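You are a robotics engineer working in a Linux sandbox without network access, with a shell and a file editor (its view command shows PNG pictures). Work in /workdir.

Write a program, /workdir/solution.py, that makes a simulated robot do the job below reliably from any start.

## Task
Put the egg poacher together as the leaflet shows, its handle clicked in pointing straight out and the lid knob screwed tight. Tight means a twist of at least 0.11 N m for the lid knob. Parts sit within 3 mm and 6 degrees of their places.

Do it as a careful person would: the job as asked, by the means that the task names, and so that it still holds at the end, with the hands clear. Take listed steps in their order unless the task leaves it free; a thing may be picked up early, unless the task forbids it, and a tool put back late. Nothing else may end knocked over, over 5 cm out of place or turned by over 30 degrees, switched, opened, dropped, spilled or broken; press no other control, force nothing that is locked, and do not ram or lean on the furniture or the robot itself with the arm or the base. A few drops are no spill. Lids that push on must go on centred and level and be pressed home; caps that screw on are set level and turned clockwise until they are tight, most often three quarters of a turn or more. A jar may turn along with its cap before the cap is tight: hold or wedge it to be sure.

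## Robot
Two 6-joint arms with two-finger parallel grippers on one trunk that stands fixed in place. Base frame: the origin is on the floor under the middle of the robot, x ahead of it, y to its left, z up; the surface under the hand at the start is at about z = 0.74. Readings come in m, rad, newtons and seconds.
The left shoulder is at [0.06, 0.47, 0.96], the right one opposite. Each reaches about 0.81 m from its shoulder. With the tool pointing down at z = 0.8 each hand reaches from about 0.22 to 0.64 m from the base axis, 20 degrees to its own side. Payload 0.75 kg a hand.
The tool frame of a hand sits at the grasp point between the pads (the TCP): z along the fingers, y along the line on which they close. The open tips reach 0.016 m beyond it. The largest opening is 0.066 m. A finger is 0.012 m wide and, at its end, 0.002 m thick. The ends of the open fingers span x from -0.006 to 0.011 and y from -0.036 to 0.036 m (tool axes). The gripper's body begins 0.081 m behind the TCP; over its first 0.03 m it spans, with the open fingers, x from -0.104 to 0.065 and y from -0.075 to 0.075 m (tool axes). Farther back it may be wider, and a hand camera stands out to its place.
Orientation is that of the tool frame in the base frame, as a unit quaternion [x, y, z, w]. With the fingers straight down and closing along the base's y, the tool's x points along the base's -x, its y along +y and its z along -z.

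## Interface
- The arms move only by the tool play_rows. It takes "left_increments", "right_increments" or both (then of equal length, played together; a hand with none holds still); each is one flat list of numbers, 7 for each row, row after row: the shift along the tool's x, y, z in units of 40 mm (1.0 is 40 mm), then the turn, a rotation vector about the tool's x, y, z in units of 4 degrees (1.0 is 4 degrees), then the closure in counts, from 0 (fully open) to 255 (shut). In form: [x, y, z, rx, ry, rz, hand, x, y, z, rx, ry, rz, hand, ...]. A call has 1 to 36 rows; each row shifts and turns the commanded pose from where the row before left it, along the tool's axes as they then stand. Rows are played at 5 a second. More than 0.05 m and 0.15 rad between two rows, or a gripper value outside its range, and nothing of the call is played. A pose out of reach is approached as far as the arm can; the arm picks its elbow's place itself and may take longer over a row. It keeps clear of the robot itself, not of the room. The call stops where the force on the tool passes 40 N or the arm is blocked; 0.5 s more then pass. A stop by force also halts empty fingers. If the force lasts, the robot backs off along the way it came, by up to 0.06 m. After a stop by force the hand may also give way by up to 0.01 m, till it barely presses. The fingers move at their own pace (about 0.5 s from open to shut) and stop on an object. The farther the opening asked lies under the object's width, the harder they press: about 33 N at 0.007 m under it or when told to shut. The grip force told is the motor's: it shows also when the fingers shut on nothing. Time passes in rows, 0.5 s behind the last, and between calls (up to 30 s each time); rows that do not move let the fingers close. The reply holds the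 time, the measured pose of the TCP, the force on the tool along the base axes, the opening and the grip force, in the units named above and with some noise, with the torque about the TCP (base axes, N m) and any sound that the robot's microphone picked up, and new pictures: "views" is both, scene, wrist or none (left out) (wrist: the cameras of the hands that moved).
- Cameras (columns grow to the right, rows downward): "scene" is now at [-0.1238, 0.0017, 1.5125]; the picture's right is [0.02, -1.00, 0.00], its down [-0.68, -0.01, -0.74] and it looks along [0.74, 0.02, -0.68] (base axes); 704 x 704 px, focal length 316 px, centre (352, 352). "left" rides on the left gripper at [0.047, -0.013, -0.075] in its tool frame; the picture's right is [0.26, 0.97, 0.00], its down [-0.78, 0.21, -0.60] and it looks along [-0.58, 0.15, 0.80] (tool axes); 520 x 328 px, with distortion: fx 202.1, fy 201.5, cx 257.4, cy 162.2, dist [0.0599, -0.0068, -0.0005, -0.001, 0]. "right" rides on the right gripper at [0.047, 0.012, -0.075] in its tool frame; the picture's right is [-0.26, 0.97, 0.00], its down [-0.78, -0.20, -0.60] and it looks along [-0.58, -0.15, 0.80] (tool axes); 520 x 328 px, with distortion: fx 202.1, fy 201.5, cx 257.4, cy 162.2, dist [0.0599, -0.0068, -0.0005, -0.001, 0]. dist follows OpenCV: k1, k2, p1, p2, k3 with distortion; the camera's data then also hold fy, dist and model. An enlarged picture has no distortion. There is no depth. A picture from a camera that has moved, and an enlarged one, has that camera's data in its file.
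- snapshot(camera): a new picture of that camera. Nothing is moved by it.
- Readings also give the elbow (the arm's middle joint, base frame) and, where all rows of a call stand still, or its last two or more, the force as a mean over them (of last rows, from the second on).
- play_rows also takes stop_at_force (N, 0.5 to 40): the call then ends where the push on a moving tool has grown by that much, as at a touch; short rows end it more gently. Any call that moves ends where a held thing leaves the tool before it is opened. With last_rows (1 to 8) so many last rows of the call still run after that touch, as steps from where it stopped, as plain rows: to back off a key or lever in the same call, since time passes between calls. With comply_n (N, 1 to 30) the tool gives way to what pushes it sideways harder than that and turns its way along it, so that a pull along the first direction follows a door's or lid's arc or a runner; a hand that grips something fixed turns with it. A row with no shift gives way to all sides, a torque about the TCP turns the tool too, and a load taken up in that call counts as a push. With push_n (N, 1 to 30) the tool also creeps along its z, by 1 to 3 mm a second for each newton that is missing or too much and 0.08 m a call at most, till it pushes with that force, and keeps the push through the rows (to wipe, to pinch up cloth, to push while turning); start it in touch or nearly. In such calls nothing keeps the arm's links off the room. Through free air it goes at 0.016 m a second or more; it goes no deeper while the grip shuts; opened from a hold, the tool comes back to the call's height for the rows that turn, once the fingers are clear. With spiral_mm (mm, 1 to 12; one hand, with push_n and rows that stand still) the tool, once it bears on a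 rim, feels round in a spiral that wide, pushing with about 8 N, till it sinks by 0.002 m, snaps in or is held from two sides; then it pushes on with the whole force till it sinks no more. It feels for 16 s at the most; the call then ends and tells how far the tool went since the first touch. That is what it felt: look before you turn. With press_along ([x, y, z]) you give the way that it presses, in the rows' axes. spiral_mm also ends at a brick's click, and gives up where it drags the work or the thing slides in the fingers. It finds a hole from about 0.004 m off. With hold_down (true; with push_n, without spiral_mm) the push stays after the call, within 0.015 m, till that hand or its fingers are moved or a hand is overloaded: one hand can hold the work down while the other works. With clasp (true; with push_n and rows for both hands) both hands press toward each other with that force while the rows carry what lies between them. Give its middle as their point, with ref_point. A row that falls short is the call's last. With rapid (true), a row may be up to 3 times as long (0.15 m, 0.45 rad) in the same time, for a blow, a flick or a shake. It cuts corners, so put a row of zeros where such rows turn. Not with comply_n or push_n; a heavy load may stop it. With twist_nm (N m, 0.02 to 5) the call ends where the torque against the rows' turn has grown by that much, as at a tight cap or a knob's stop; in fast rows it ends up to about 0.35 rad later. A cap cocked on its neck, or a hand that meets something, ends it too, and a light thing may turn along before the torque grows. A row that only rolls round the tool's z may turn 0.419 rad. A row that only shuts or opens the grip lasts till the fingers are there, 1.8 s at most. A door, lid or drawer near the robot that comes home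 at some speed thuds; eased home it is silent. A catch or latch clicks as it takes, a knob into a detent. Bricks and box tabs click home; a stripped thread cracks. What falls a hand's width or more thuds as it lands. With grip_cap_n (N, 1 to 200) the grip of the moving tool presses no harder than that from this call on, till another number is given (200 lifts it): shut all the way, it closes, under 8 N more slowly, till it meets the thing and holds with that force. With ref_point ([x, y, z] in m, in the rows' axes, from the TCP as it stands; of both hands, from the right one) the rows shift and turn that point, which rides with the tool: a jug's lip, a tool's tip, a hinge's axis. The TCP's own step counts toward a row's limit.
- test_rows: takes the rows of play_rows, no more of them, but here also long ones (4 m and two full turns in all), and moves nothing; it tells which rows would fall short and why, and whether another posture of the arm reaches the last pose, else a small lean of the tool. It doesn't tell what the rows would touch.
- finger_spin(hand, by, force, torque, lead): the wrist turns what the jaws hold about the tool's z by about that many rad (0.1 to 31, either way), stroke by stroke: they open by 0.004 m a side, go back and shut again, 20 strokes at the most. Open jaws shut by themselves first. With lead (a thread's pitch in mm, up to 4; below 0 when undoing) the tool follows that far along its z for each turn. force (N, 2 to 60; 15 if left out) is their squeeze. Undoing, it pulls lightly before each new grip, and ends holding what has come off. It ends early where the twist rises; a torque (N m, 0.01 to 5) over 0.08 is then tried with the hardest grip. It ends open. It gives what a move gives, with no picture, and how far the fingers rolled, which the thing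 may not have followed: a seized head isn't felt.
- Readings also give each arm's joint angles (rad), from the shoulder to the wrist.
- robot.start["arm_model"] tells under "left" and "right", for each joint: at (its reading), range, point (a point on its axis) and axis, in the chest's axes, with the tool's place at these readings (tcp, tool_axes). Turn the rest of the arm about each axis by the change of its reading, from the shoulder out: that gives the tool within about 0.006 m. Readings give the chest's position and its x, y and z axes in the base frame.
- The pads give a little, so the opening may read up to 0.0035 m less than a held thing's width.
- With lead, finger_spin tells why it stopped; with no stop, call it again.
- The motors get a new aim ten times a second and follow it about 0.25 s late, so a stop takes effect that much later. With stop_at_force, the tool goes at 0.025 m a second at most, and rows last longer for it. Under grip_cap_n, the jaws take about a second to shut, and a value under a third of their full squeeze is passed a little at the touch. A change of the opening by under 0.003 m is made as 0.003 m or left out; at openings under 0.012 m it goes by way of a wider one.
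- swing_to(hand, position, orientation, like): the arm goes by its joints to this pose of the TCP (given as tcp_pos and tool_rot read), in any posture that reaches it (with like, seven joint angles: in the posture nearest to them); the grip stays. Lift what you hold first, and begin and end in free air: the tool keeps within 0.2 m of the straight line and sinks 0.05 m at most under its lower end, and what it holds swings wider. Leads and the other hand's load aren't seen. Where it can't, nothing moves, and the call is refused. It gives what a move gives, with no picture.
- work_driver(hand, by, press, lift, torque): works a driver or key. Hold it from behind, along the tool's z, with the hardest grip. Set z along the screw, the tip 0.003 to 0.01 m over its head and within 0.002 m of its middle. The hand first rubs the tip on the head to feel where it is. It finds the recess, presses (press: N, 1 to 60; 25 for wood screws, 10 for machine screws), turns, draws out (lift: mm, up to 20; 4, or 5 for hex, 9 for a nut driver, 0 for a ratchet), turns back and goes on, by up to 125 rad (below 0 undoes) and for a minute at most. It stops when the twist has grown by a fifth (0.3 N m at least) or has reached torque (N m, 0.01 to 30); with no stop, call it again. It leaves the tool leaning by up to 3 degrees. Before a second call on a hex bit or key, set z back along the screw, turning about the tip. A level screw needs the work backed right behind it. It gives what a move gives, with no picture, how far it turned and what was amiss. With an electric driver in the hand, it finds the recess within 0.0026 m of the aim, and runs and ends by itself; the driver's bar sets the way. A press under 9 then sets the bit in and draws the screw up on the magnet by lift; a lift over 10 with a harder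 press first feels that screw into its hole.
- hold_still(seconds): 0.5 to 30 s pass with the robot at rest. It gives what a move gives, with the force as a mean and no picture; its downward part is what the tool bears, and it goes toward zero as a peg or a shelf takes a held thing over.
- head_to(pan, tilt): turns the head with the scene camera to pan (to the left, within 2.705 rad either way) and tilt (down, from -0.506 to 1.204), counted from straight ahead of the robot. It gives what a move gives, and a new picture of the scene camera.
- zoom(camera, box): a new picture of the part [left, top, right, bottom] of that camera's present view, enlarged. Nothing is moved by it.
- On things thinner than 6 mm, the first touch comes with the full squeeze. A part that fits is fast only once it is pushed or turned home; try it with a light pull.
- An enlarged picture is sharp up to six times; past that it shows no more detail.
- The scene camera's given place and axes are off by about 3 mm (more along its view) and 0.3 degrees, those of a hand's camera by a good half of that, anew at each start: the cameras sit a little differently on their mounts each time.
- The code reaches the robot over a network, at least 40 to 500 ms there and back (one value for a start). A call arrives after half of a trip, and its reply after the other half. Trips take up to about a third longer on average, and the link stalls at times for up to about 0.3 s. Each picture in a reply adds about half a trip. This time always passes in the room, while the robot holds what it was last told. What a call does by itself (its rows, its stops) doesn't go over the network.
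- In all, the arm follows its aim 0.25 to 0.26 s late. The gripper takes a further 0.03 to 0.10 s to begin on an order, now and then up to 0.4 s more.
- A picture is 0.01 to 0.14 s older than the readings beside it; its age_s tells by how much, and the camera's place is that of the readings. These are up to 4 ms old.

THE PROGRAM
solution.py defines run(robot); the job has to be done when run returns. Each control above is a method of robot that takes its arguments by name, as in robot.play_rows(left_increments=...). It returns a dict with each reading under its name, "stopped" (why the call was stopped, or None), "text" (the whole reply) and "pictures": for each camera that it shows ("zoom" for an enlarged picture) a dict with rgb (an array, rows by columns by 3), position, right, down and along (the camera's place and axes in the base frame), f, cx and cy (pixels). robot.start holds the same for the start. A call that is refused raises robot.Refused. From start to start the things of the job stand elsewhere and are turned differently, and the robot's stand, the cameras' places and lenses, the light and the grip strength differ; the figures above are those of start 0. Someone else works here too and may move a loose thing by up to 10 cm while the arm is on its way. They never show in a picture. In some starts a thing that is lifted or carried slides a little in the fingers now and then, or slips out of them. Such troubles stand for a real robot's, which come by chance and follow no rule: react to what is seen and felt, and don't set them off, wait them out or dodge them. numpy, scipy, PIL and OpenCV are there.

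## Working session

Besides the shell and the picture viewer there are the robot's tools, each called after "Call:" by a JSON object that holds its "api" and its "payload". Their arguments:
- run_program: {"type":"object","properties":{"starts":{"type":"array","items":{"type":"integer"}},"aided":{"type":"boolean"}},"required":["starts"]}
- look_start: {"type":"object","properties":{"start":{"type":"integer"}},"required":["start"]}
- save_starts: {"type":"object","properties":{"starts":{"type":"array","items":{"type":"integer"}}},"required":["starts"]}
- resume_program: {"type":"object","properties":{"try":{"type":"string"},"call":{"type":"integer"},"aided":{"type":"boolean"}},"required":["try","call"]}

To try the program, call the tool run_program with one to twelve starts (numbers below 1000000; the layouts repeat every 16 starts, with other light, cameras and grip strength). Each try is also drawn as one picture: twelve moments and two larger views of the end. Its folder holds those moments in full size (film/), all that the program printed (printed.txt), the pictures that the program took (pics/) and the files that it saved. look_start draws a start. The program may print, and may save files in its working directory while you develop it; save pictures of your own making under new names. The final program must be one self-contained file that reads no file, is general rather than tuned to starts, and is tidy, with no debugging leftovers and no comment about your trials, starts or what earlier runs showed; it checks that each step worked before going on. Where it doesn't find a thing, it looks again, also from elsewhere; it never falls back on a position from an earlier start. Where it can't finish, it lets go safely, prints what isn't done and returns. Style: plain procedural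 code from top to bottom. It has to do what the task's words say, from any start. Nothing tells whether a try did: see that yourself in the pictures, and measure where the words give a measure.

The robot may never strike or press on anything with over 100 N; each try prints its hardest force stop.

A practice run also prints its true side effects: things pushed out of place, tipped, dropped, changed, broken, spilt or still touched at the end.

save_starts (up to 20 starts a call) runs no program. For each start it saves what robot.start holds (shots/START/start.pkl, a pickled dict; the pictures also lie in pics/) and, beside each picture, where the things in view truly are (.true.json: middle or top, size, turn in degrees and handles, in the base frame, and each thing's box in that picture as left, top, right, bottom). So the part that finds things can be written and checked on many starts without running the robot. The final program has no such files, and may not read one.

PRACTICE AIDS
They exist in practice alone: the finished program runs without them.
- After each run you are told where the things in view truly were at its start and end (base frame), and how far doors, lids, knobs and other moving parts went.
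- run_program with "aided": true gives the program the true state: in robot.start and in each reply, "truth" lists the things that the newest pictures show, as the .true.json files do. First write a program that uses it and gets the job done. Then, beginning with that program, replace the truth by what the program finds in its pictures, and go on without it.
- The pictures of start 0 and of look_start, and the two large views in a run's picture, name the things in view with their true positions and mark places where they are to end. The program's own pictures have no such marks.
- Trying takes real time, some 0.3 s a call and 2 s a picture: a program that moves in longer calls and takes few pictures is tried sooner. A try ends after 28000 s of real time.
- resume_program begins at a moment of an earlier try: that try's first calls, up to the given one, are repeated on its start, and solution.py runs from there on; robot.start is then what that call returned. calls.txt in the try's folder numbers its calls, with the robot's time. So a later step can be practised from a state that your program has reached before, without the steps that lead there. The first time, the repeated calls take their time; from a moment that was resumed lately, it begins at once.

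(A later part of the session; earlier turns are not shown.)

```bash
cd /workdir && ls src && cat src/d_survey.py
```

```text
a_poses.py
b_shapes.py
c_pictures.py
d_survey.py
e_arms.py
f_plans.py
g_handling.py
h_steps.py


# ---------------------------------------------------------------- looking the table over

WORK_AREA = np.array([0.49, -0.10, BOARD_TOP])
WORK_HALF = (0.305, 0.62)
BASE_PLATE = np.array([(x, y, 0.833) for x in (0.0, 0.185) for y in (-0.62, 0.62)])
FAIR, SURE = 0.5, 0.68
GROUPS = {"pan": ("pan", "handle"), "insert": ("insert", *CUPS), "lid": ("lid",), "knob": ("knob",)}


def zoom_on(job, points, margin):
    """An enlarged picture from the scene camera round some points, with a margin in its pixels."""
    pixels = project(job.scene, points)
    middle, half = (pixels.min(0) + pixels.max(0)) / 2, np.ptp(pixels, axis=0).max() / 2 + margin
    box = [float(v) for v in np.r_[middle - half, middle + half]]
    pic = prepare(job.robot.zoom(camera="scene", box=box)["pictures"]["zoom"])
    blot(pic, pic["free"], BASE_PLATE)
    return pic


def close_up(job, spot, hand=None):
    """The sharpest picture of what lies round a spot, from the scene camera or else from a hand's."""
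    if hand:
        return hand_picture(job, hand, spot + grid(0.12, 0.12, 0.12).reshape(-1, 3))
    return zoom_on(job, [spot], 58 * job.scene["f"] / 316)


def find_board(pic):
    """The board's pose, by the step in brightness round its edge."""
    light = np.log(pic["image"][..., 1])
    rim = BOARD.points[BOARD.points[:, 2] == 0]
    inward = -np.sign(rim) * (np.abs(rim) > np.array([159, 429, 1]) * MM) * 6 * MM
    shifts = grid(0.18, 0.25, 4 * MM)
    inner, outer = (sample(light, project(pic, WORK_AREA + shifts[:, :, None] + rim + s * inward)) for s in (1, -1))
    T = frame(WORK_AREA + shifts[peaks(np.clip(inner - outer, -0.05, 0.05).mean(2), 5, 1)[0]])
    return refine(pic, BOARD, T, T, loose(10, 0.05, 2, 0.2))


def inside_board(job, points):
    """How far points lie inside the board's edge (below zero: outside)."""
    return (np.array([160, 430]) * MM - np.abs(carry(np.linalg.inv(job.board), points)[..., :2])).min(-1)


def surface_under(job, points):
    return np.where(inside_board(job, points) > 0, BOARD_TOP, TABLE)


def support_under(job, name, points):
    """How high a part is borne at some points: by the table, the board, or the pan and what is fitted in it."""
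    if name == "pan":
        return surface_under(job, points)
    top = 83 if "lid" in job.seated else 52 if PARTS[name].radius > 50 * MM else 46 if "insert" in job.seated else 3
    over_pan = np.linalg.norm((points - job.places["pan"][:3, 3])[..., :2], axis=-1) < 0.1
    return np.where(over_pan, job.places["pan"][2, 3] + top * MM, surface_under(job, points))


def resting(part, turned, spot, level):
    """The pose of a part, turned so, whose middle is over a spot and whose lowest point is at a level."""
    middle = carry(turned, part.middle)
    lowest = min(carry(turned, np.vstack([part.points, [0, 0, 0]]))[:, 2])
    return moved(turned, [spot[0] - middle[0], spot[1] - middle[1], level - lowest])


def ways_to_lie(part, tumbled):
    """The ways in which a part may be turned when it stands or leans on the board's edge, or when it has tumbled."""
    if part is HANDLE:
        lying = [spin(roll, [1, 0, 0]) for roll in (90, 180, 270)] if tumbled else [np.eye(4), spin(5, [0, 1, 0])]
        return [spin(a) @ way for a in range(0, 360, 6) for way in lying]
    if part is CUP:
        tilts = (65, 100, 170) if tumbled else (0, 25)
    elif part is KNOB:
        tilts = (25, 90, 180) if tumbled else (0, 59)
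    else:
        tilts = (0,) if part is PAN else (15,) if tumbled else (0, 6.5)
    return [spin(tilt, heading(a)) @ spin(turn) for tilt in tilts for turn in ((0, 10, 20) if part is KNOB else (0,))
            for a in range(0, 360 if tilt % 180 else 1, 30 if tilt > 9 else 45)]


def colour_map(job, pic, part):
    """From 0 to 1: how much each pixel has a cup's yellow, or else the black of the handle and the knob."""
    rgb = cv2.GaussianBlur(pic["rgb"].astype(np.float32), (0, 0), 1) + 2
    board = project(pic, carry(job.board, grid(0.15, 0.42, 0.02)))
    wood = np.median(sample(rgb, board)[usable(pic, board) == usable(pic, board).max()], axis=0)
    red, green, blue = np.moveaxis(rgb / wood, -1, 0)
    if part is CUP:
        return np.clip((0.85 - blue / green) / 0.2, 0, 1)
    return np.maximum(np.clip((0.36 - red) / 0.1, 0, 1),
                      np.clip((0.75 - red) / 0.15, 0, 1) * np.clip((blue / red - 1.1) / 0.15, 0, 1))


def has_its_colour(job, pic, part, T):
    if part.radius > 90 * MM:
        return True
    inner = project(pic, carry(T, 0.7 * part.points + 0.3 * part.middle))
    show = usable(pic, inner)
    return (sample(colour_map(job, pic, part).astype(np.float32), inner) * show).sum() > 0.45 * show.sum()


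def likely_spots(job, pic, name):
    """Where a wide picture suggests a part's middle to be, the likeliest first and other parts' places last."""
    part, free = PARTS[name], pic["free"].copy()
    for other, T in job.places.items():
        if other != name and (part is not CUP or PARTS[other] is CUP):
            blot(pic, free, carry(T, np.vstack([PARTS[other].points, PARTS[other].points * [1, 1, 0]])))
    if name in ("pan", "insert", "lid"):
        found = [start for y in (-2, 0, 2) for start in sweep({**pic, "free": free}, part, frame(
            WORK_AREA + [0, y * WORK_HALF[1] / 3, 0]), WORK_HALF[0], WORK_HALF[1] / 3)]
        on_pan = [job.places["pan"][:3, 3] + 50 * MM * UP] if job.seated else []
        return [T[:3, 3] for _, T in sorted(found, key=lambda start: -start[0])[:3]] + on_pan
    spots = WORK_AREA + grid(*WORK_HALF, 4 * MM)
    spots[..., 2] = support_under(job, name, spots) + 15 * MM
    colour = colour_map(job, pic, part) * (free if part is CUP else 0.25 * pic["free"] + 0.75 * free)
    plan = sample(colour.astype(np.float32), project(pic, spots))
    score = cv2.GaussianBlur(plan, (0, 0), part.radius / (7 * MM), borderType=cv2.BORDER_CONSTANT)
    if part is KNOB:
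        score -= cv2.GaussianBlur(plan, (0, 0), 9, borderType=cv2.BORDER_CONSTANT)
    return [spots[k] for k in peaks(score, 11, 3) if score[k] > 0.05]


def covers_of(job, name, but=()):
    """The other parts near a part, with their poses."""
    return [(PARTS[other], T) for other, T in job.places.items() if other != name and other not in but
            and np.linalg.norm(T[:3, 3] - job.places.get(name, T)[:3, 3]) < 0.3]


def base_of(name):
    """The part that a part is put onto."""
    return "insert" if name in CUPS else "lid" if name == "knob" else "pan"


def put(job, name, T):
    """Notes a part's place. All that is fitted to it goes along with it."""
    for other in job.seated:
        if base_of(other) == name:
            put(job, other, T @ within(job.places[name], job.places[other]))
    job.places[name] = T


def assembly(job, pic, only=PARTS):
    """The pan and all that is fitted to it as one shape, made of the edges that show from a picture's camera.
    The insert and the cups show through the lid's glass."""
    eye = carry(np.linalg.inv(job.places["pan"]), pic["position"])
    members = {name: within(job.places["pan"], job.places[name]) for name in ("pan", *job.seated)}
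    edges = []
    for name, seat in members.items():
        if name in only:
            points, tangents = edges_seen(PARTS[name], carry(np.linalg.inv(seat), eye))
            points, tangents = carry(seat, points), tangents @ seat[:3, :3].T
            clear = (name, "lid") if name in GROUPS["insert"] else (name,)
            covers = [(PARTS[other], T) for other, T in members.items() if other not in clear]
            edges.append(np.c_[points, tangents][~covered(covers, points, eye)])
    return SimpleNamespace(**{**vars(PAN), "sharp": np.vstack(edges), "solid": np.zeros(1), "boxes": []})


def single_out(job, pic, name):
    """Measures the pan with its handle, the insert with its cups or the lid by themselves, for they have some play
    in each other. Their turn is changed much only where the picture clearly shows it. Tells the fit's score."""
    pan, part = job.places["pan"], assembly(job, pic, GROUPS[name])
    fit, turned = (locate(pic, part, [pan @ spin(a) for a in turns], 5 * MM, loose(3, 0.1, 2, 0.3), keep=12)
                   for turns in ([0], [-6, -4, -2, 2, 4, 6]))
    fit = turned if turned.score > fit.score + 0.03 else fit
    if fit.score > FAIR:
        put(job, name, levelled(fit.pose @ within(pan, job.places[name])))
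    return fit.score


def examine(job, wide, name, spot, hand):
    """The best fit of a part whose middle is about over a spot, however it lies there."""
    part, covers = PARTS[name], covers_of(job, name)
    big = part.radius > 50 * MM
    reach = 0 if big else 15 * MM
    pic, best = close_up(job, spot + part.middle * [0, 0, 1], hand), None
    for tumbled in (False, True):
        rests = 7 * MM if part is HANDLE else 0
        guesses = [resting(part, turned, spot, level + rests * (tilt_of(turned) < 1))
                   for turned in ways_to_lie(part, tumbled)
                   for level in np.unique(support_under(job, name, spot + grid(reach, reach, 0.015)))]
        spread = loose(10, 0.05 if part is PAN else 4 if big else 8, 10, 4)
        if big:
            rough = best_turn(wide, part, locate(wide, part, guesses, 25 * MM, spread), spread)
            guesses = [moved(rough.pose, rise * MM * unit(rough.pose[:3, 3] - pic["position"])) for rise in (-8, 0, 8)]
        fit = locate(pic, part, guesses, (5 if big else 15) * MM, spread, covers, 3 if big else 10)
        fit = best_turn(pic, part, fit, spread, covers)
        best = fit if best is None or fit.score > best.score + 0.05 else best
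        if best.score > SURE:
            break
    return best


def find(job, wide, name, hand=None):
    """Looks for a loose part in a wide picture and notes its place. Tells whether it was found."""
    taken = [carry(T, PARTS[other].middle) for other, T in job.places.items() if other in CUPS]
    score, place = 0.62 if hand else FAIR, None
    for spot in likely_spots(job, wide, name):
        fit = examine(job, wide, name, spot, hand)
        middle = carry(fit.pose, PARTS[name].middle)
        twin = name in CUPS and any(np.linalg.norm(middle - point) < 20 * MM for point in taken)
        if fit.score > score and not twin and has_its_colour(job, wide, PARTS[name], fit.pose):
            score, place = fit.score, fit.pose
        if score > (0.62 if name == "pan" else SURE):
            break
    if place is not None:
        job.places[name] = levelled(place) if tilt_of(place) < 1 + 0.2 / PARTS[name].radius else place
    return place is not None


def find_from_elsewhere(job, name):
    """Looks for a part from above with the hands' cameras, from one place after the other."""
    found = False
    for hand, places in (("right", [(0.3, -0.15), (0.5, -0.2), (0.5, -0.5), (0.3, -0.5)]),
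                         ("left", [(0.3, 0.15), (0.5, 0.2), (0.4, 0.45)])):
        for x, y in places:
            if not found:
                follow(job, hand, [frame([x, y, 1.03]) @ spin(10, [0, 1, 0]) @ DOWN], 35 * MM)
                found = find(job, hand_picture(job, hand), name, hand)
        park(job, hand)
    return found


def track_pan(job, wide):
    """Finds the pan, with what is fitted to it, round its last place. Tells its close-up."""
    last, spread = job.surveyed["pan"][0], loose(5, 0.05, 3, 0.2)
    for radius, turns in ((20 * MM, range(-6, 7, 3)), (150 * MM, range(-60, 61, 5))):
        put(job, "pan", last)
        put(job, "pan", locate(wide, assembly(job, wide), [last @ spin(a) for a in turns], radius, spread).pose)
        pic = close_up(job, carry(job.places["pan"], [0.04, 0, 0.04]))
        if single_out(job, pic, "pan") > FAIR:
            return pic
    raise Mishap("the pan is not to be seen")


def skew_of(pan, handle):
    """By how many degrees the handle is turned anticlockwise from pointing straight away from the pan's middle."""
    x, y, _ = within(levelled(handle), pan)[:3, 3]
    return np.degrees(np.arctan2(y, -x))


def check_seat(job, pic, name):
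    """Measures how a fitted part lies. If that is not as the leaflet shows, it counts as loose again, unless it is
    fast or has been laid in three times; then it is noted as doubtful. The insert's turn is put right in place."""
    part, T = PARTS[name], job.places[name]
    big = part.radius > 90 * MM
    tilted = [T] + [T @ spin(3.5, heading(a)) for a in range(0, 360, 45) if big]
    turned = [T] + [T @ spin(a) for a in (-12, -8, -4, 4, 8, 12) if part is INSERT or part is CUP]
    fit, other = (locate(pic, part, guesses, 8 * MM, loose(3, 3, 4, 0.3), covers_of(job, name, ["lid"]), 9)
                  for guesses in (tilted, turned))
    fit = other if other.score > fit.score + 0.015 else fit
    error = min((gap(seat, fit.pose) for seat in seats(job, name)), key=lambda e: 100 * np.hypot(*e[:2]) + abs(e[5]))
    turn = abs(skew_of(job.places["pan"], fit.pose) if part is HANDLE else np.degrees(error[5]) * (part is CUP))
    final = name in ("handle", "knob") or job.tries[name] >= 3
    square = turn < (5 if final or "lid" in job.seated else 4) and tilt_of(fit.pose) < (1.5 if big else 5)
    job.doubted.discard(name)
    if fit.score > 0.45 and np.hypot(*error[:2]) < 3.5 * MM and square:
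        put(job, name, T if name == "handle" else levelled(fit.pose))
    elif final:
        job.doubted.add(name)
    else:
        job.seated.remove(name)
        del job.places[name]
        if fit.score > FAIR:
            job.places[name] = fit.pose


def clearness(pic, name, T):
    return edge_strength(pic, *outline(pic, PARTS[name], T)[1:])


def survey(job):
    """Parks the hands, checks the cups and what was fitted last, and brings the places of all parts up to date.
    A part that the hand has missed twice running is looked for from elsewhere first."""
    for hand in SHOULDER:
        park(job, hand)
    wide = zoom_on(job, WORK_AREA + np.array([-1, 1])[:, None] * [0.26, WORK_HALF[1], 0], 0)
    job.board = find_board(wide).pose
    fitted = {name: job.places[name] for name in ("pan", *job.seated) if job.seated}
    job.places = {name: T for name, (T, clear) in job.surveyed.items()
                  if name != "pan" and name not in job.touched and clearness(wide, name, T) > 0.8 * clear} | fitted
    if job.seated:
        pic, last = track_pan(job, wide), job.seated[-1]
        for name in [name for name in job.seated[:-1] if name in ("insert", "lid")]:
            single_out(job, pic, name)
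        for name in [name for name in job.seated if name == last or name in CUPS and last != "knob"]:
            check_seat(job, pic, name)
    for name in ("pan", "insert", "lid", "handle", *CUPS, "knob"):
        if not (name in job.places or job.misses[name] % 3 == 2 and find_from_elsewhere(job, name)
                or find(job, wide, name) or find_from_elsewhere(job, name)):
            raise Mishap(f"the {name} is not to be seen")
        job.surveyed[name] = job.places[name], clearness(wide, name, job.places[name])
        job.touched.discard(name)
```

```bash
cd /workdir && cat src/h_steps.py
```

```text
# ---------------------------------------------------------------- the leaflet's steps

# How far over its seat a part meets the seat's rim, and how far over it the part has surely gone past that rim.
RIM = {"handle": 12.4 * MM, "insert": 15.5 * MM, **dict.fromkeys(CUPS, 20 * MM), "lid": 7 * MM, "knob": 11 * MM}
PAST_RIM = {"handle": 9.5 * MM, "insert": 4 * MM, **dict.fromkeys(CUPS, 7 * MM), "lid": 3.5 * MM, "knob": 8 * MM}
THREAD = 4 * 360


def look_at_seat(job, name, T):
    """Measures the place of what a part goes onto. The empty hand looks from nearly the posture T in which it will
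    come back with the part, so that the arm's errors cancel, but drawn back so far that its camera sees the whole.
    A picture tells depth poorly, so the height of what the pan stands on counts as well."""
    base = base_of(name)
    back = unit(T[:3, 0] * [1, 1, 0])
    view = moved(T, 60 * MM * UP + np.clip((job.places[base][:3, 3] - T[:3, 3]) @ back + 55 * MM, 0, 80 * MM) * back)
    travel(job, "right", moved(view, 30 * MM * UP))
    sight(job, "right", base)
    follow(job, "right", [view], 10 * MM)
    sight(job, "right", base)
    pan = job.places["pan"]
    put(job, "pan", moved(pan, 0.4 * (surface_under(job, pan[:3, 3]) - pan[2, 3]) * UP))


def fetch(job, name):
    """Picks a part up with the right hand, having looked at its seat. Tells the seat."""
    base, upright = base_of(name), name == "knob"
    grip = choose_grip(job, "right", name, seats(job, name), upright)
    seat = within(job.places[base], grip.goal)
    look_at_seat(job, name, grip.goal @ grip.pose)
    seat, lean = job.places[base] @ seat, job.lean["right"]
    pick_up(job, "right", name, seat[None], upright)
    job.lean["right"] = lean
    return seat


def load_pose(job):
    return tool(job, "right") @ job.grasp["right"]


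def spot_pan(job, radius):
    """The pan's close-up and its fit, within radius of where the last survey found it, and the pose that the held
    part would have in that picture if the arm were true."""
    last = job.surveyed["pan"][0]
    pic = close_up(job, carry(last, [0.04, 0, 0.04]))
    load = last @ within(job.places["pan"], load_pose(job))
    covers = [(PARTS[job.held["right"]], load)]
    return pic, locate(pic, assembly(job, pic, GROUPS["pan"]), [last], radius, loose(5, 0.05, 2, 0.1), covers), load


def twist_of_insert(job, pic, pan, load):
    """By how many degrees the scene camera shows the held insert to be turned farther than the hand takes it to be."""
    guesses = [moved(load, rise * MM * UP) @ spin(a) for rise in (-6, 0, 6) for a in range(-8, 9, 4)]
    fit = locate(pic, INSERT, guesses, 10 * MM, loose(4, 2, 3), keep=9)
    return np.degrees(gap(load, fit.pose)[5] - gap(job.surveyed["pan"][0], pan.pose)[5]) if fit.score > 0.4 else 0.0


def miss(job, seat):
    """How far beside its seat the scene camera shows the held part to be as it rests on the seat's rim, and where it
    shows the pan."""
    name = job.held["right"]
    pic, pan, load = spot_pan(job, 20 * MM)
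    base, seat = (pan.pose @ within(job.places["pan"], T) for T in (job.places[base_of(name)], seat))
    load[2, 3] = min(load[2, 3], seat[2, 3] + RIM[name])
    covers = [(PARTS[base_of(name)], base)] if name != "knob" else []
    fit = locate(pic, PARTS[name], [load], 8 * MM, loose(4, 1, 1, 0.3), covers)
    return np.clip(gap(seat, fit.pose)[:3] * [1, 1, 0], -20 * MM, 20 * MM), pan.pose


def press(job, force, steps, **options):
    """Plays steps while the right hand presses straight down."""
    down = [float(v) for v in -read_pose(job, "right")[2, :3]]
    return play(job, "right", steps, push_n=force, press_along=down, **options)


def roll(degrees, rows):
    """Steps that turn the tool about its own axis, clockwise as seen from behind it."""
    return np.tile([0, 0, 0, 0, 0, np.radians(degrees) / rows], (rows, 1))


def is_in(job, seat):
    """Whether the held part has gone past its seat's rim all round. It may have slid in the fingers, so it looks."""
    name = job.held["right"]
    if name in ("insert", "lid") or load_pose(job)[2, 3] - seat[2, 3] > PAST_RIM[name]:
        sight_load(job, "right")
    cocked = name in ("insert", "lid") and tilt_of(load_pose(job)) > (2.5 if name == "lid" else 6)
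    return load_pose(job)[2, 3] - seat[2, 3] < PAST_RIM[name] and not cocked


def free_knob(job):
    """Turns the held knob back and draws it straight up, so that it leaves the lid even if it has taken its thread."""
    play(job, "right", roll(-60, 10))
    rise_to(job, "right", moved(tool(job, "right"), 30 * MM * UP))


def put_on(job, name):
    """Fetches a part and brings it down into its seat. Where it catches on the rim, it feels for the opening or
    tries again with a better aim, which follows the pan if that is nudged. Tells the seat."""
    seat = aim = fetch(job, name)
    pan, above = job.surveyed["pan"][0], (RIM[name] + 4 * MM) * UP
    for attempt in range(5):
        way = slant("right", holding(job, "right", aim))
        (rise_to if attempt else travel)(job, "right", moved(holding(job, "right", aim), above + 60 * MM * way))
        pic, seen, load = spot_pan(job, (20 if attempt else 6) * MM)
        nudge = seen.pose @ within(job.places["pan"], seat) - pan @ within(job.places["pan"], seat)
        if seen.score < 0.35 or np.linalg.norm(nudge[:2, 3]) > (10 if attempt else 3) * MM:
            raise Mishap("the pan has been moved")
        if attempt:
            aim, pan = moved(aim, nudge[:3, 3] * [1, 1, 0]), seen.pose
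        elif name == "insert":
            back = spin(-twist_of_insert(job, pic, seen, load))
            put(job, "pan", job.places["pan"] @ back)
            seat = aim = seat @ back
        sight_load(job, "right")
        short = lower(job, "right", moved(holding(job, "right", aim), above), way)
        if np.linalg.norm(short[:2]) > 1.5 * MM and attempt < 2:
            continue
        sink(job, "right", RIM[name] + 12 * MM)
        for feeling in ({}, {"spiral_mm": 5}):
            if name in ("handle", "knob") and not is_in(job, seat):
                press(job, 7, np.zeros((6, 6)), **feeling)
        if is_in(job, seat):
            return seat
        off, pan = miss(job, seat)
        aim = moved(seat, gap(seat, load_pose(job))[:3] * [1, 1, 0] - off)
        if name == "knob":
            free_knob(job)
    raise Mishap(f"the {name} does not go into its seat")


def note_seated(job, name, seat):
    job.held["right"], job.places[name] = None, seat
    job.seated.append(name)


def straighten_handle(job):
    """Swings the handle about its peg till it points straight out, for the pan may have turned as the peg went in."""
    for _ in range(6):
        pic, pan, load = spot_pan(job, 30 * MM)
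        load[2, 3] = pan.pose[2, 3] + HANDLE_SEAT[2, 3] + 2 * MM
        handle = locate(pic, HANDLE, [load @ spin(a) for a in (-3, 0, 3)], 12 * MM, loose(4, 0.7, 2, 0.7))
        if pan.score < 0.35 or handle.score < 0.3:
            break
        skew = skew_of(pan.pose, handle.pose)
        if abs(skew) < 2 or job.snapped:
            return
        play(job, "right", roll(skew, 6))
    raise Mishap("the handle cannot be set straight")


def click_in_handle(job):
    """Sets the handle's peg into the pan's lug and presses, harder each time, till it is heard to snap in.
    The hand eases off before it lets go."""
    job.snapped = False
    seat = put_on(job, "handle")
    straighten_handle(job)
    for force in (14, 20, 25, 30, 30):
        if not job.snapped:
            press(job, force, np.zeros((8, 6)))
    if not job.snapped:
        raise Mishap("the handle does not click in")
    note_seated(job, "handle", seat)
    for _ in range(4):
        if job.now["right_ft_force"][2] > 11:
            follow(job, "right", [moved(tool(job, "right"), 5 * MM * UP)])
    let_go(job, "right")


def turn_to_square(job):
    """By how many degrees the fitted insert has to be turned for its holes to stand square to the handle."""
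    return wrap(4 * yaw_of(within(job.places["insert"], job.places["pan"]))) / 4


def square_insert(job):
    """Takes the fitted insert by its post and turns it, with the cups that it bears, square to the handle."""
    turn = turn_to_square(job)
    job.squarings += 1
    take_hold(job, "right", "insert", job.places["insert"][None])
    job.held["right"] = None
    goal = moved(tool(job, "right"), turn=np.radians(turn) * UP)
    for _ in range(8):
        left = gap(tool(job, "right"), goal)[5]
        if np.degrees(left) * np.sign(turn) > 0.5:
            follow(job, "right", [moved(tool(job, "right"), turn=left * UP)])
    put(job, "insert", job.places["insert"] @ spin(turn_to_square(job)))
    let_go(job, "right")


def grip_knob_anew(job, at):
    """Eases off, opens the fingers, stands the hand upright, turns it back by whole lobes to about a roll of the
    wrist, and grips again."""
    sunk = job.places["knob"][2, 3] + 28 * MM - tool(job, "right")[2, 3]
    pressed = (2 if job.now["stopped"] else 6) * MM
    follow(job, "right", [moved(tool(job, "right"), (pressed + np.clip(sunk + 2 * MM, -2 * MM, 5 * MM)) * UP)])
    set_fingers(job, "right", 56 * MM)
    if tilt_of(tool(job, "right") @ DOWN) > 2:
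        follow(job, "right", [levelled(tool(job, "right") @ DOWN) @ DOWN])
    play(job, "right", roll(30 * round((at - roll_of("right", tool(job, "right"))) / 30), 12))
    height = tool(job, "right")[2, 3] - job.places["knob"][2, 3]
    if not 36 * MM < set_fingers(job, "right", 0.0) < 44 * MM or not 15 * MM < height < 39 * MM:
        raise Mishap("the right hand has lost its grip on the knob")


def turn_knob(job, force, steps, torque):
    """Turns the gripped knob on while pressing on it. Tells how far it went, and whether the twist stopped it."""
    before = roll_of("right", tool(job, "right"))
    stopped = press(job, force, steps, twist_nm=torque)
    turn = roll_of("right", tool(job, "right")) - before
    job.turned += turn
    return turn, "torque grew" in (stopped or "")


def tighten_knob(job):
    """Screws the gripped knob down, stroke by stroke, till the twist rises. Then it tightens it slowly, pressing so
    that the lid cannot turn along, till it turns no farther. That counts only at the end of the thread."""
    for count in range(12):
        if count or tilt_of(tool(job, "right") @ DOWN) > 2 or roll_of("right", tool(job, "right")) > 100:
            grip_knob_anew(job, -120)
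        stroke = 120 - roll_of("right", tool(job, "right"))
        stopped = turn_knob(job, 4, roll(stroke, min(36, round(stroke / 6.5))), 0.08)[1]
        if stopped and job.turned < THREAD - 90:
            raise Mishap("the knob catches before it is down")
        for _ in range(3 if stopped else 0):
            grip_knob_anew(job, 0)
            press(job, 10, np.zeros((6, 6)))
            turn, stopped = turn_knob(job, 10, roll(36, 36), 0.17)
            if not stopped:
                break
            if turn < 3:
                job.tight = True
                return let_go(job, "right")
    raise Mishap("the knob does not get tight")


def next_step(job):
    """Does the next thing that the leaflet asks for, or that makes way for it."""
    far = from_shoulder("right", job.places["pan"][:3, 3]) > (0.58 if "lid" in job.seated else 0.56)
    lidded = np.linalg.norm(gap(job.places["pan"], job.places["lid"])[:2]) < 0.1
    askew = "insert" in job.seated and job.squarings < 4 and abs(turn_to_square(job)) > (3 if lidded else 2)
    if lidded and "knob" not in job.seated and (far or askew or not all(cup in job.seated for cup in CUPS)):
        job.seated = [name for name in job.seated if name != "lid"]
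        return shift(job, "lid")
    if not job.seated or far and not lidded:
        goal, crowd, kept_free = work_spot(job)
        if crowd:
            return shift(job, crowd[0], kept_free)
        if gap(job.places["pan"], goal)[:3].any():
            return draw_pan(job, goal)
    if "knob" in job.seated:
        take_hold(job, "right", "knob", job.places["knob"][None], upright=True)
        job.held["right"] = None
        return tighten_knob(job)
    if askew:
        return square_insert(job)
    name = next(name for name in PARTS if name != "pan" and name not in job.seated)
    choices = [cup for cup in CUPS if cup not in job.seated] if name in CUPS else [name]
    cost, name = min((choose_grip(job, "right", name, seats(job, name), name == "knob").cost, name) for name in choices)
    if cost > (6.5 if name == "insert" else 10) * (1 + job.shifts[name]):
        job.shifts[name] += 1
        return shift(job, name)
    job.tries[name] += 1
    if name == "handle":
        return click_in_handle(job)
    note_seated(job, name, put_on(job, name))
    return tighten_knob(job) if name == "knob" else let_go(job, "right")


def clear_hands(job):
    """Stands what a hand still holds on a free place of the table, and takes the hands up and away."""
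    for hand, name in job.held.items():
        if name and name != "pan" and job.now[hand + "_opening"] > 0.3 * MM:
            rise_to(job, hand, moved(tool(job, hand), 50 * MM * UP))
            job.places[name] = tool(job, hand) @ job.grasp[hand]
            goals = free_spot(job, hand, name)[0]
            ends = np.array([holding(job, hand, goal) for goal in goals])
            set_down(job, hand, goals[strain(job, hand, ends, 0.05, posts_round(job, name)).argmin()])
        elif np.linalg.norm(gap(tool(job, hand), PARKED[hand])[:3]) > 0.04:
            let_go(job, hand)


def recover(job):
    """Clears the hands after a mishap. A part that cannot be stood on the table is at last let go where it is."""
    for attempt in range(4):
        try:
            return clear_hands(job)
        except (Mishap, job.robot.Refused) as mishap:
            print("While clearing the hands:", mishap)
            if attempt > 0:
                job.held = dict.fromkeys(SHOULDER)


def begin(robot):
    job = SimpleNamespace(robot=robot, now=robot.start, places={}, surveyed={}, seated=[], doubted=set(), tight=False,
                          tries=dict.fromkeys(PARTS, 0), shifts=dict.fromkeys(PARTS, 0), misses=dict.fromkeys(PARTS, 0),
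                          snapped=False, turned=0.0, squarings=0, touched=set(), mount={}, mount_told={}, lens={},
                          descent={}, grasp={}, held=dict.fromkeys(SHOULDER), opening=dict.fromkeys(SHOULDER, OPEN),
                          lean=dict.fromkeys(SHOULDER, np.zeros(2)),
                          lean_spread=dict.fromkeys(SHOULDER, np.radians(4) ** 2 * np.eye(2)))
    for hand in SHOULDER:
        measure_mount(job, hand, robot.start["pictures"][hand])
    job.scene = act(job, "head_to", pan=-0.1, tilt=0.86)["pictures"]["scene"]
    return job


def run(robot):
    job, mishaps = begin(robot), 0
    for _ in range(80):
        try:
            survey(job)
            if job.tight:
                break
            next_step(job)
        except (Mishap, robot.Refused) as mishap:
            print("Mishap:", mishap)
            mishaps += 1
            recover(job)
            if mishaps > 20:
                break
    if "insert" in job.seated and abs(turn_to_square(job)) > 5:
        job.doubted.add("insert")
    undone = [f"the {name} is not fitted" for name in PARTS if name != "pan" and name not in job.seated]
    undone += [f"the {name} may not sit right" for name in job.doubted if name in job.seated]
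    undone += [] if job.tight else ["the knob is not tight"]
    print("Not done: " + "; ".join(undone) if undone else "The egg poacher is put together.")
```

```bash
cd /workdir && cat src/g_handling.py
```

```text
# ---------------------------------------------------------------- taking and placing

def way_in(hand, T):
    """The slant, kept to the gap between the fingers."""
    return unit(slant(hand, T) - T[2, 1] * T[:3, 1])


def take_hold(job, hand, name, goals, upright=False):
    """Looks at a part from close by and grips it in a way that suits one of the goals. Tells which goal."""
    job.opening[hand] = OPEN
    job.touched.add(name)
    job.misses[name] += 1
    for _ in range(3):
        grip, assumed = choose_grip(job, hand, name, goals, upright), job.places[name]
        if tilt_of(assumed @ grip.pose) < 110:
            raise Mishap(f"the {name} cannot be taken as it lies")
        travel(job, hand, assumed @ grip.pose @ frame(-65 * MM * UP))
        sight(job, hand, name)
        if np.linalg.norm(gap(assumed, job.places[name])[3:]) < np.radians(10):
            break
    T = job.places[name] @ grip.pose
    follow(job, hand, [moved(T, 40 * MM * unit(way_in(hand, T) - T[:3, 2]))], 10 * MM)
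    sight(job, hand, name, finely=True)
    T = job.places[name] @ grip.pose
    set_fingers(job, hand, grip.width + 16 * MM)
    for height in (45 * MM, 60 * MM, None):
        if np.linalg.norm(lower(job, hand, T, way_in(hand, T))) < 3.8 * MM:
            break
        if height is None:
            raise Mishap(f"the {hand} hand does not get down to the {name}")
        rise_to(job, hand, moved(T, height * way_in(hand, T)))
        sight(job, hand, name, finely=True)
        T = job.places[name] @ grip.pose
    opening = set_fingers(job, hand, 0.0)
    if not max(grip.width - 5.5 * MM, 1.5 * MM) < opening < grip.width + (9 if name == "pan" else 2.5) * MM:
        raise Mishap(f"the {hand} hand has missed the {name}")
    job.held[hand], job.misses[name] = name, 0
    job.grasp[hand] = frame(within(tool(job, hand), T)[:3, 3] * [1, 0, 1]) @ np.linalg.inv(grip.pose)
    return grip.goal


def pick_up(job, hand, name, goals, upright=False):
    goal = take_hold(job, hand, name, goals, upright)
    T = tool(job, hand)
    outward = heading(bearing(hand, T))
    follow(job, hand, [within_reach(hand, moved(T, 35 * MM * UP + 4 * MM * outward), 0.582)], 10 * MM)
    rise_to(job, hand, within_reach(hand, moved(T, 60 * MM * UP - 4 * MM * outward), 0.572))
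    sight_load(job, hand)
    return goal


def holding(job, hand, T):
    """The tool's pose that puts what it holds at T."""
    return T @ np.linalg.inv(job.grasp[hand])


def let_go(job, hand):
    """Opens the fingers a little and draws them up and away."""
    name, T = job.held[hand], tool(job, hand)
    if name:
        job.places[name], job.held[hand] = T @ job.grasp[hand], None
    follow(job, hand, [moved(T, 5 * MM * UP)])
    set_fingers(job, hand, job.now[hand + "_opening"] + 16 * MM)
    out = moved(T, 40 * MM * way_in(hand, T))
    follow(job, hand, [out, moved(out, 30 * MM * UP)], 10 * MM)
    job.opening[hand] = OPEN


def set_down(job, hand, goal):
    """Stands what a hand holds on the table."""
    way = slant(hand, holding(job, hand, goal))
    travel(job, hand, moved(holding(job, hand, goal), 55 * MM * way))
    with suppress(Mishap):
        sight_load(job, hand)
    lower(job, hand, moved(holding(job, hand, goal), 8 * MM * way), way)
    sink(job, hand, 24 * MM)
    let_go(job, hand)


def shift(job, name, kept_free=()):
    """Stands a part where the right hand can easily take it, or first clears that place. A cup whose turn has come
    is stood so that it can be taken to a hole as it is."""
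    choices = []
    for hand in ("right", "left"):
        goals, crowd = free_spot(job, hand, name, kept_free)
        if name in CUPS and "insert" in job.seated and tilt_of(goals[0]) < 1:
            onward = np.array([choose_grip(job, "right", name, seats(job, name), here=goal).cost for goal in goals])
            goals = goals[onward < onward.min() + 1.5]
        choices.append((choose_grip(job, hand, name, goals).cost, hand, goals, crowd))
    _, hand, goals, crowd = min(choices)
    if crowd:
        shift(job, crowd[0], posts_at(PARTS[name], goals[0]))
    else:
        set_down(job, hand, pick_up(job, hand, name, goals))


def draw_pan(job, goal):
    """Slides the pan over the board by its rim."""
    take_hold(job, "right", "pan", goal[None])
    job.shifts["pan"] += 1
    way = gap(job.places["pan"], goal)[:3] * [1, 1, 0]
    end = moved(tool(job, "right"), way)
    count = 1 + int(np.linalg.norm(way) / (30 * MM))
    for k in range(count):
        follow(job, "right", [moved(end, way * ((k + 1) / count - 1))], 8 * MM)
    let_go(job, "right")
```

```bash
cd /workdir && cat x10.py x9.py; cat dev_tail.py; cat build.py
```

```text
_is_in = is_in
def is_in(job, seat):
    r = _is_in(job, seat)
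    if job.held['right'] == 'knob':
        _last['n'] = _last.get('n', 0) + 1
        L('TRUTH', _truth('knob'), _truth('lid'))
        if _last['n'] <= 3: L('FORCED'); return False
    return r
_wrap('free_knob')

_check = check_seat
def check_seat(job, pic, name):
    _check(job, pic, name)
    if name == 'insert': L('TRUTH', _truth('insert'), _truth('handle'))
    if name == 'insert' and name in job.seated and not _last.get('forced'):
        _last['forced'] = True; job.seated.remove(name); job.places[name] = _last['locate'].pose; L('FORCED')
def _run(robot):
    job = begin(robot)
    for _ in range(25):
        try:
            survey(job)
            if 'insert' in job.seated: break
            next_step(job)
        except Mishap as m:
            print(m); recover(job)
# ======================= development only =======================
import pickle, os, sys, time, traceback, functools, copy
sys.path.insert(0, '/workdir')
np.set_printoptions(precision=3, suppress=True, linewidth=200)
_log = open('log.txt', 'w'); _n = [0]; _depth = [0]; _last = {}; _pn = [0]; _t0 = time.time()
_calls = open('calls.pkl', 'wb'); os.makedirs('d', exist_ok=True)
def L(*a):
    _print('  ' * _depth[0] + ' '.join(str(x) for x in a), file=_log, flush=True)
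import builtins; _print = builtins.print
def print(*a):
    L('PRINT', *a); _print(*a)
def _show(T): return f"{np.round(T[:3,3]*1000,1)} yaw {yaw_of(T):.1f} ax {np.round(np.degrees(np.arcsin(T[:2,2])),1)}"
def _over(pic, items, covers=(), text='', s=1):
    im = np.ascontiguousarray(pic['rgb'][:, :, ::-1]); im = cv2.resize(im, None, fx=s, fy=s, interpolation=cv2.INTER_CUBIC)
    for k, (part, T) in enumerate(items):
        P, u, n = outline(pic, part, T, covers)
        for v, o in zip(u, usable(pic, u)):
            if abs(v).max() < 2000: cv2.circle(im, tuple(int(round(((x + .5) * s - .5) * 16)) for x in v), 10, [(0, 255, 0), (255, 255, 0), (255, 0, 255)][k % 3] if o else (0, 0, 255), -1, cv2.LINE_AA, 4)
    cv2.putText(im, text, (3, im.shape[0] - 6), 0, 0.45, (0, 0, 0), 3); cv2.putText(im, text, (3, im.shape[0] - 6), 0, 0.45, (0, 255, 0), 1)
    return im
def _slim(pic): return {k: v for k, v in pic.items() if k not in ('image', 'tensor')}
def _state(job): return copy.deepcopy({k: v for k, v in vars(job).items() if k not in ('robot',)})
class _Robot:
    def __init__(s, r): s._r = r; s.start = r.start; s.Refused = r.Refused
    def __getattr__(s, name):
        def call(**k):
            _n[0] += 1
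            r = getattr(s._r, name)(**k); _last['reply'] = r
            pickle.dump((_n[0], name, k, {a: b for a, b in r.items() if a not in ('pictures', 'truth')}), _calls); _calls.flush()
            if r.get('truth'): _last['truth'] = r['truth']
            if name in ('zoom', 'snapshot'): return r
            h = 'left' if 'left_increments' in k or k.get('hand') == 'left' else 'right'
            rows = np.array(k.get(h + '_increments', [0] * 7)).reshape(-1, 7)
            extra = [l for l in r['text'].split('\n') if l.strip() and not l.startswith(('left_', 'right_', 'chest', 'head', 'time', 'left joints', 'right joints'))]
            opt = {a: b for a, b in k.items() if a not in ('views', h + '_increments', 'hand')}
            T = frame(r[h + '_tcp_pos'], Rotation.from_quat(r[h + '_tool_rot']).as_rotvec())
            L(f"#{_n[0]} t{r['time']:.0f} {name[:4]} {h[0]} n{len(rows)} d{np.round(T[:3,:3] @ rows[:, :3].sum(0) * 40, 1)} g{rows[-1, 6]:.0f} -> {_show(T @ DOWN)} F{np.round(r[h + '_ft_force'], 1)} M{np.round(r[h + '_ft_torque'], 2)} op {r[h + '_opening'] * 1000:.1f}", opt or '', r['stopped'] or '', ' | '.join(extra))
            return r
        return call
def _wrap(name, after=None, before=None):
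    f = globals()[name]
    @functools.wraps(f)
    def g(job, *a, **k):
        L('>', name, *[x if isinstance(x, str) else _show(x) if getattr(x, 'shape', 0) == (4, 4) else f'{x:.4f}' if isinstance(x, float) else '' for x in a]); _depth[0] += 1
        st = before(job, *a) if before else None; r = None
        try:
            r = f(job, *a, **k); return r
        finally:
            if after: after(job, st, r, *a)
            _depth[0] -= 1
    globals()[name] = g
def _keep(name, key):
    f = globals()[name]
    def g(*a, **k):
        _last[key] = f(*a, **k); return _last[key]
    globals()[name] = g
_keep('hand_picture', 'pic'); _keep('close_up', 'zoom'); _keep('refine', 'fit')
def _dump(job, st, name, T, tag, pic, covers=()):
    _pn[0] += 1; f = f"d/{_pn[0]:03d}_{tag}_{name.replace(' ', '')}"
    sc = refine(pic, PARTS[name], T, T, loose(.01, .01, .01), covers, (2,)).score
    cv2.imwrite(f + '.jpg', _over(pic, [(PARTS[name], T)], covers, f'{f[2:]} {sc:.2f}'))
    pickle.dump({'pic': _slim(pic), 'job': st, 'T': T, 'now': {k: v for k, v in job.now.items() if k != 'pictures'}, 'truth': _last.get('truth')}, open(f + '.pkl', 'wb'))
    return f'{f} score {sc:.2f}'
def _light(job, *a):
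    s = _state(job); s.pop('scene', None); s['now'] = {k: v for k, v in s['now'].items() if k != 'pictures'}; return s
def _a_sight(job, st, r, hand, name, *a):
    T = job.places[name]; d = gap(st['places'][name], T)
    L(_dump(job, st, name, T, 'see', _last['pic'], covers_of(job, name)), _show(T), 'moved', np.round(d[:3] * 1000, 1), np.round(np.degrees(d[3:]), 1), 'lean', np.round(np.degrees(job.lean[hand]), 1))
def _a_load(job, st, r, hand, *a):
    name = st['held'][hand]; d = gap(frame(-PADS) @ st['grasp'][hand], frame(-PADS) @ job.grasp[hand])
    L(_dump(job, st, name, _last['pic']['tool'] @ job.grasp[hand], 'load', _last['pic']), 'grasp changed', np.round(d[:3] * 1000, 1), np.round(np.degrees(d[3:]), 1))
def _a_exam(job, st, r, ov, name, *a):
    if r is not None: L(_dump(job, st, name, r.pose, 'exam', _last['zoom'], covers_of(job, name)), _show(r.pose), f'{r.score:.2f}')
def _b_survey(job):
    pickle.dump(_state(job), open(f'd/state_{_n[0]}.pkl', 'wb')); L('STATE', _n[0], f'real {time.time() - _t0:.0f}s')
_wrap('sight', _a_sight, _light); _wrap('sight_load', _a_load, _light); _wrap('examine', _a_exam, _light); _wrap('survey', None, _b_survey)
_wrap('lower', lambda job, st, r, *a: L('short', None if r is None else np.round(r * 1000, 1)))
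for _f in ('take_hold', 'sink', 'set_down', 'shift', 'draw_pan', 'put_on', 'click_in_handle', 'tighten_knob', 'fetch', 'square_insert', 'clear_hands', 'find_from_elsewhere'): _wrap(_f)
def _truth(name): return ' '.join(f"{t['name'].split()[-1]}{t['centre']}y{t['yaw']}t{t['tilt']}" for t in _last.get('truth', []) if t['name'].split()[-1] in ('pan', name.split()[0]))
_wrap('let_go')
_wrap('is_in', lambda job, st, r, seat: L('off seat', r, np.round(gap(seat, load_pose(job)) * [1000, 1000, 1000, 57, 57, 57], 1)))
_wrap('single_out', lambda job, st, r, pic, name: L('single', name, f'{r:.2f}', np.round(gap(st, job.places[name]) * [1000, 1000, 1000, 57, 57, 57], 1)[[0, 1, 2, 5]]), lambda job, pic, name: job.places[name])
_wrap('miss', lambda job, st, r, seat: r is None or L('miss', np.round(r[0] * 1000, 1), _truth(job.held['right'])))
def _a_spot(job, st, r, *a): r and L(_dump(job, st, 'pan', r[1].pose, 'spot', r[0]), f'{r[1].score:.2f}', np.round(gap(job.surveyed['pan'][0], r[1].pose)[:3] * 1000, 1))
_wrap('spot_pan', _a_spot, _light)
def _a_sits(job, st, r, pic, name):
    T = _last['locate'].pose; seat = min(seats(job, name), key=lambda S: np.linalg.norm(gap(S, T) / np.repeat([MM, 0.1], 3)))
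    L(_dump(job, st, name, T, 'sits', pic, covers_of(job, name)), name in job.seated and name not in job.doubted, np.round(gap(seat, T) * [1000, 1000, 1000, 57, 57, 57], 1))
_keep('locate', 'locate'); _wrap('check_seat', _a_sits, _light)
_wrap('track_pan', lambda job, st, r, *a: L('pan', _show(job.places['pan']), f"{_last['locate'].score:.2f}", _truth('pan')))
_begin = begin
def begin(robot):
    if robot.start['time'] > 1:
        import glob
        def near(f):
            now = pickle.load(open(f, 'rb'))['now']; return abs(now['time'] - robot.start['time']) + 1000 * np.abs(np.subtract(now['right_tcp_pos'], robot.start['right_tcp_pos'])).sum()
        f = min(sorted(glob.glob('/workdir/runs/*/d/state_*.pkl'))[-400:], key=near); _n[0] = int(f.split('_')[-1][:-4]); L('RESUME', f, near(f))
        job = SimpleNamespace(**pickle.load(open(f, 'rb'))); job.robot = robot
        for k, v in dict(squarings=0, snapped=False, turned=0., touched=set(), misses=dict.fromkeys(PARTS, 0), doubted=set(), tight=False, tries=dict.fromkeys(PARTS, 0), shifts=dict.fromkeys(PARTS, 0)).items(): job.__dict__.setdefault(k, v)
        job.seated = list(job.seated); job.__dict__.setdefault('descent', {}); job.__dict__.setdefault('lens', dict.fromkeys(SHOULDER, dict(f=202., cx=257.4, cy=162.2)))
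        if 'left_tcp_pos' in robot.start: job.now = robot.start
        return job
    return _begin(robot)
_run = run
def run(robot):
    try: _run(_Robot(robot))
    except Exception: L(traceback.format_exc()); print(traceback.format_exc()[-200:])
    L('END', f'real {time.time() - _t0:.0f}s')
_skew_of = skew_of
def skew_of(pan, handle):
    s = _skew_of(pan, handle); _pn[0] += 1; f = f"d/{_pn[0]:03d}_skew"; pic = _last['zoom']
    cv2.imwrite(f + '.jpg', _over(pic, [(PAN, pan), (HANDLE, handle)], (), f'{f[2:]} {s:.1f}'))
    L(f, f"skew {s:.1f} score {_last['locate'].score:.2f}", _show(pan), _show(handle), _truth('handle'))
    return s
import glob,sys
src=''.join(open(f).read() for f in sorted(glob.glob('/workdir/src/[a-y]_*.py')))
open('/workdir/main.py','w').write(src)
if len(sys.argv)>1:
    open('/workdir/solution.py','w').write(src+('' if sys.argv[1]=='final' else '\n\n'+open('/workdir/dev_tail.py').read()+(open(sys.argv[1]).read() if sys.argv[1]!='dev' else '')))
```

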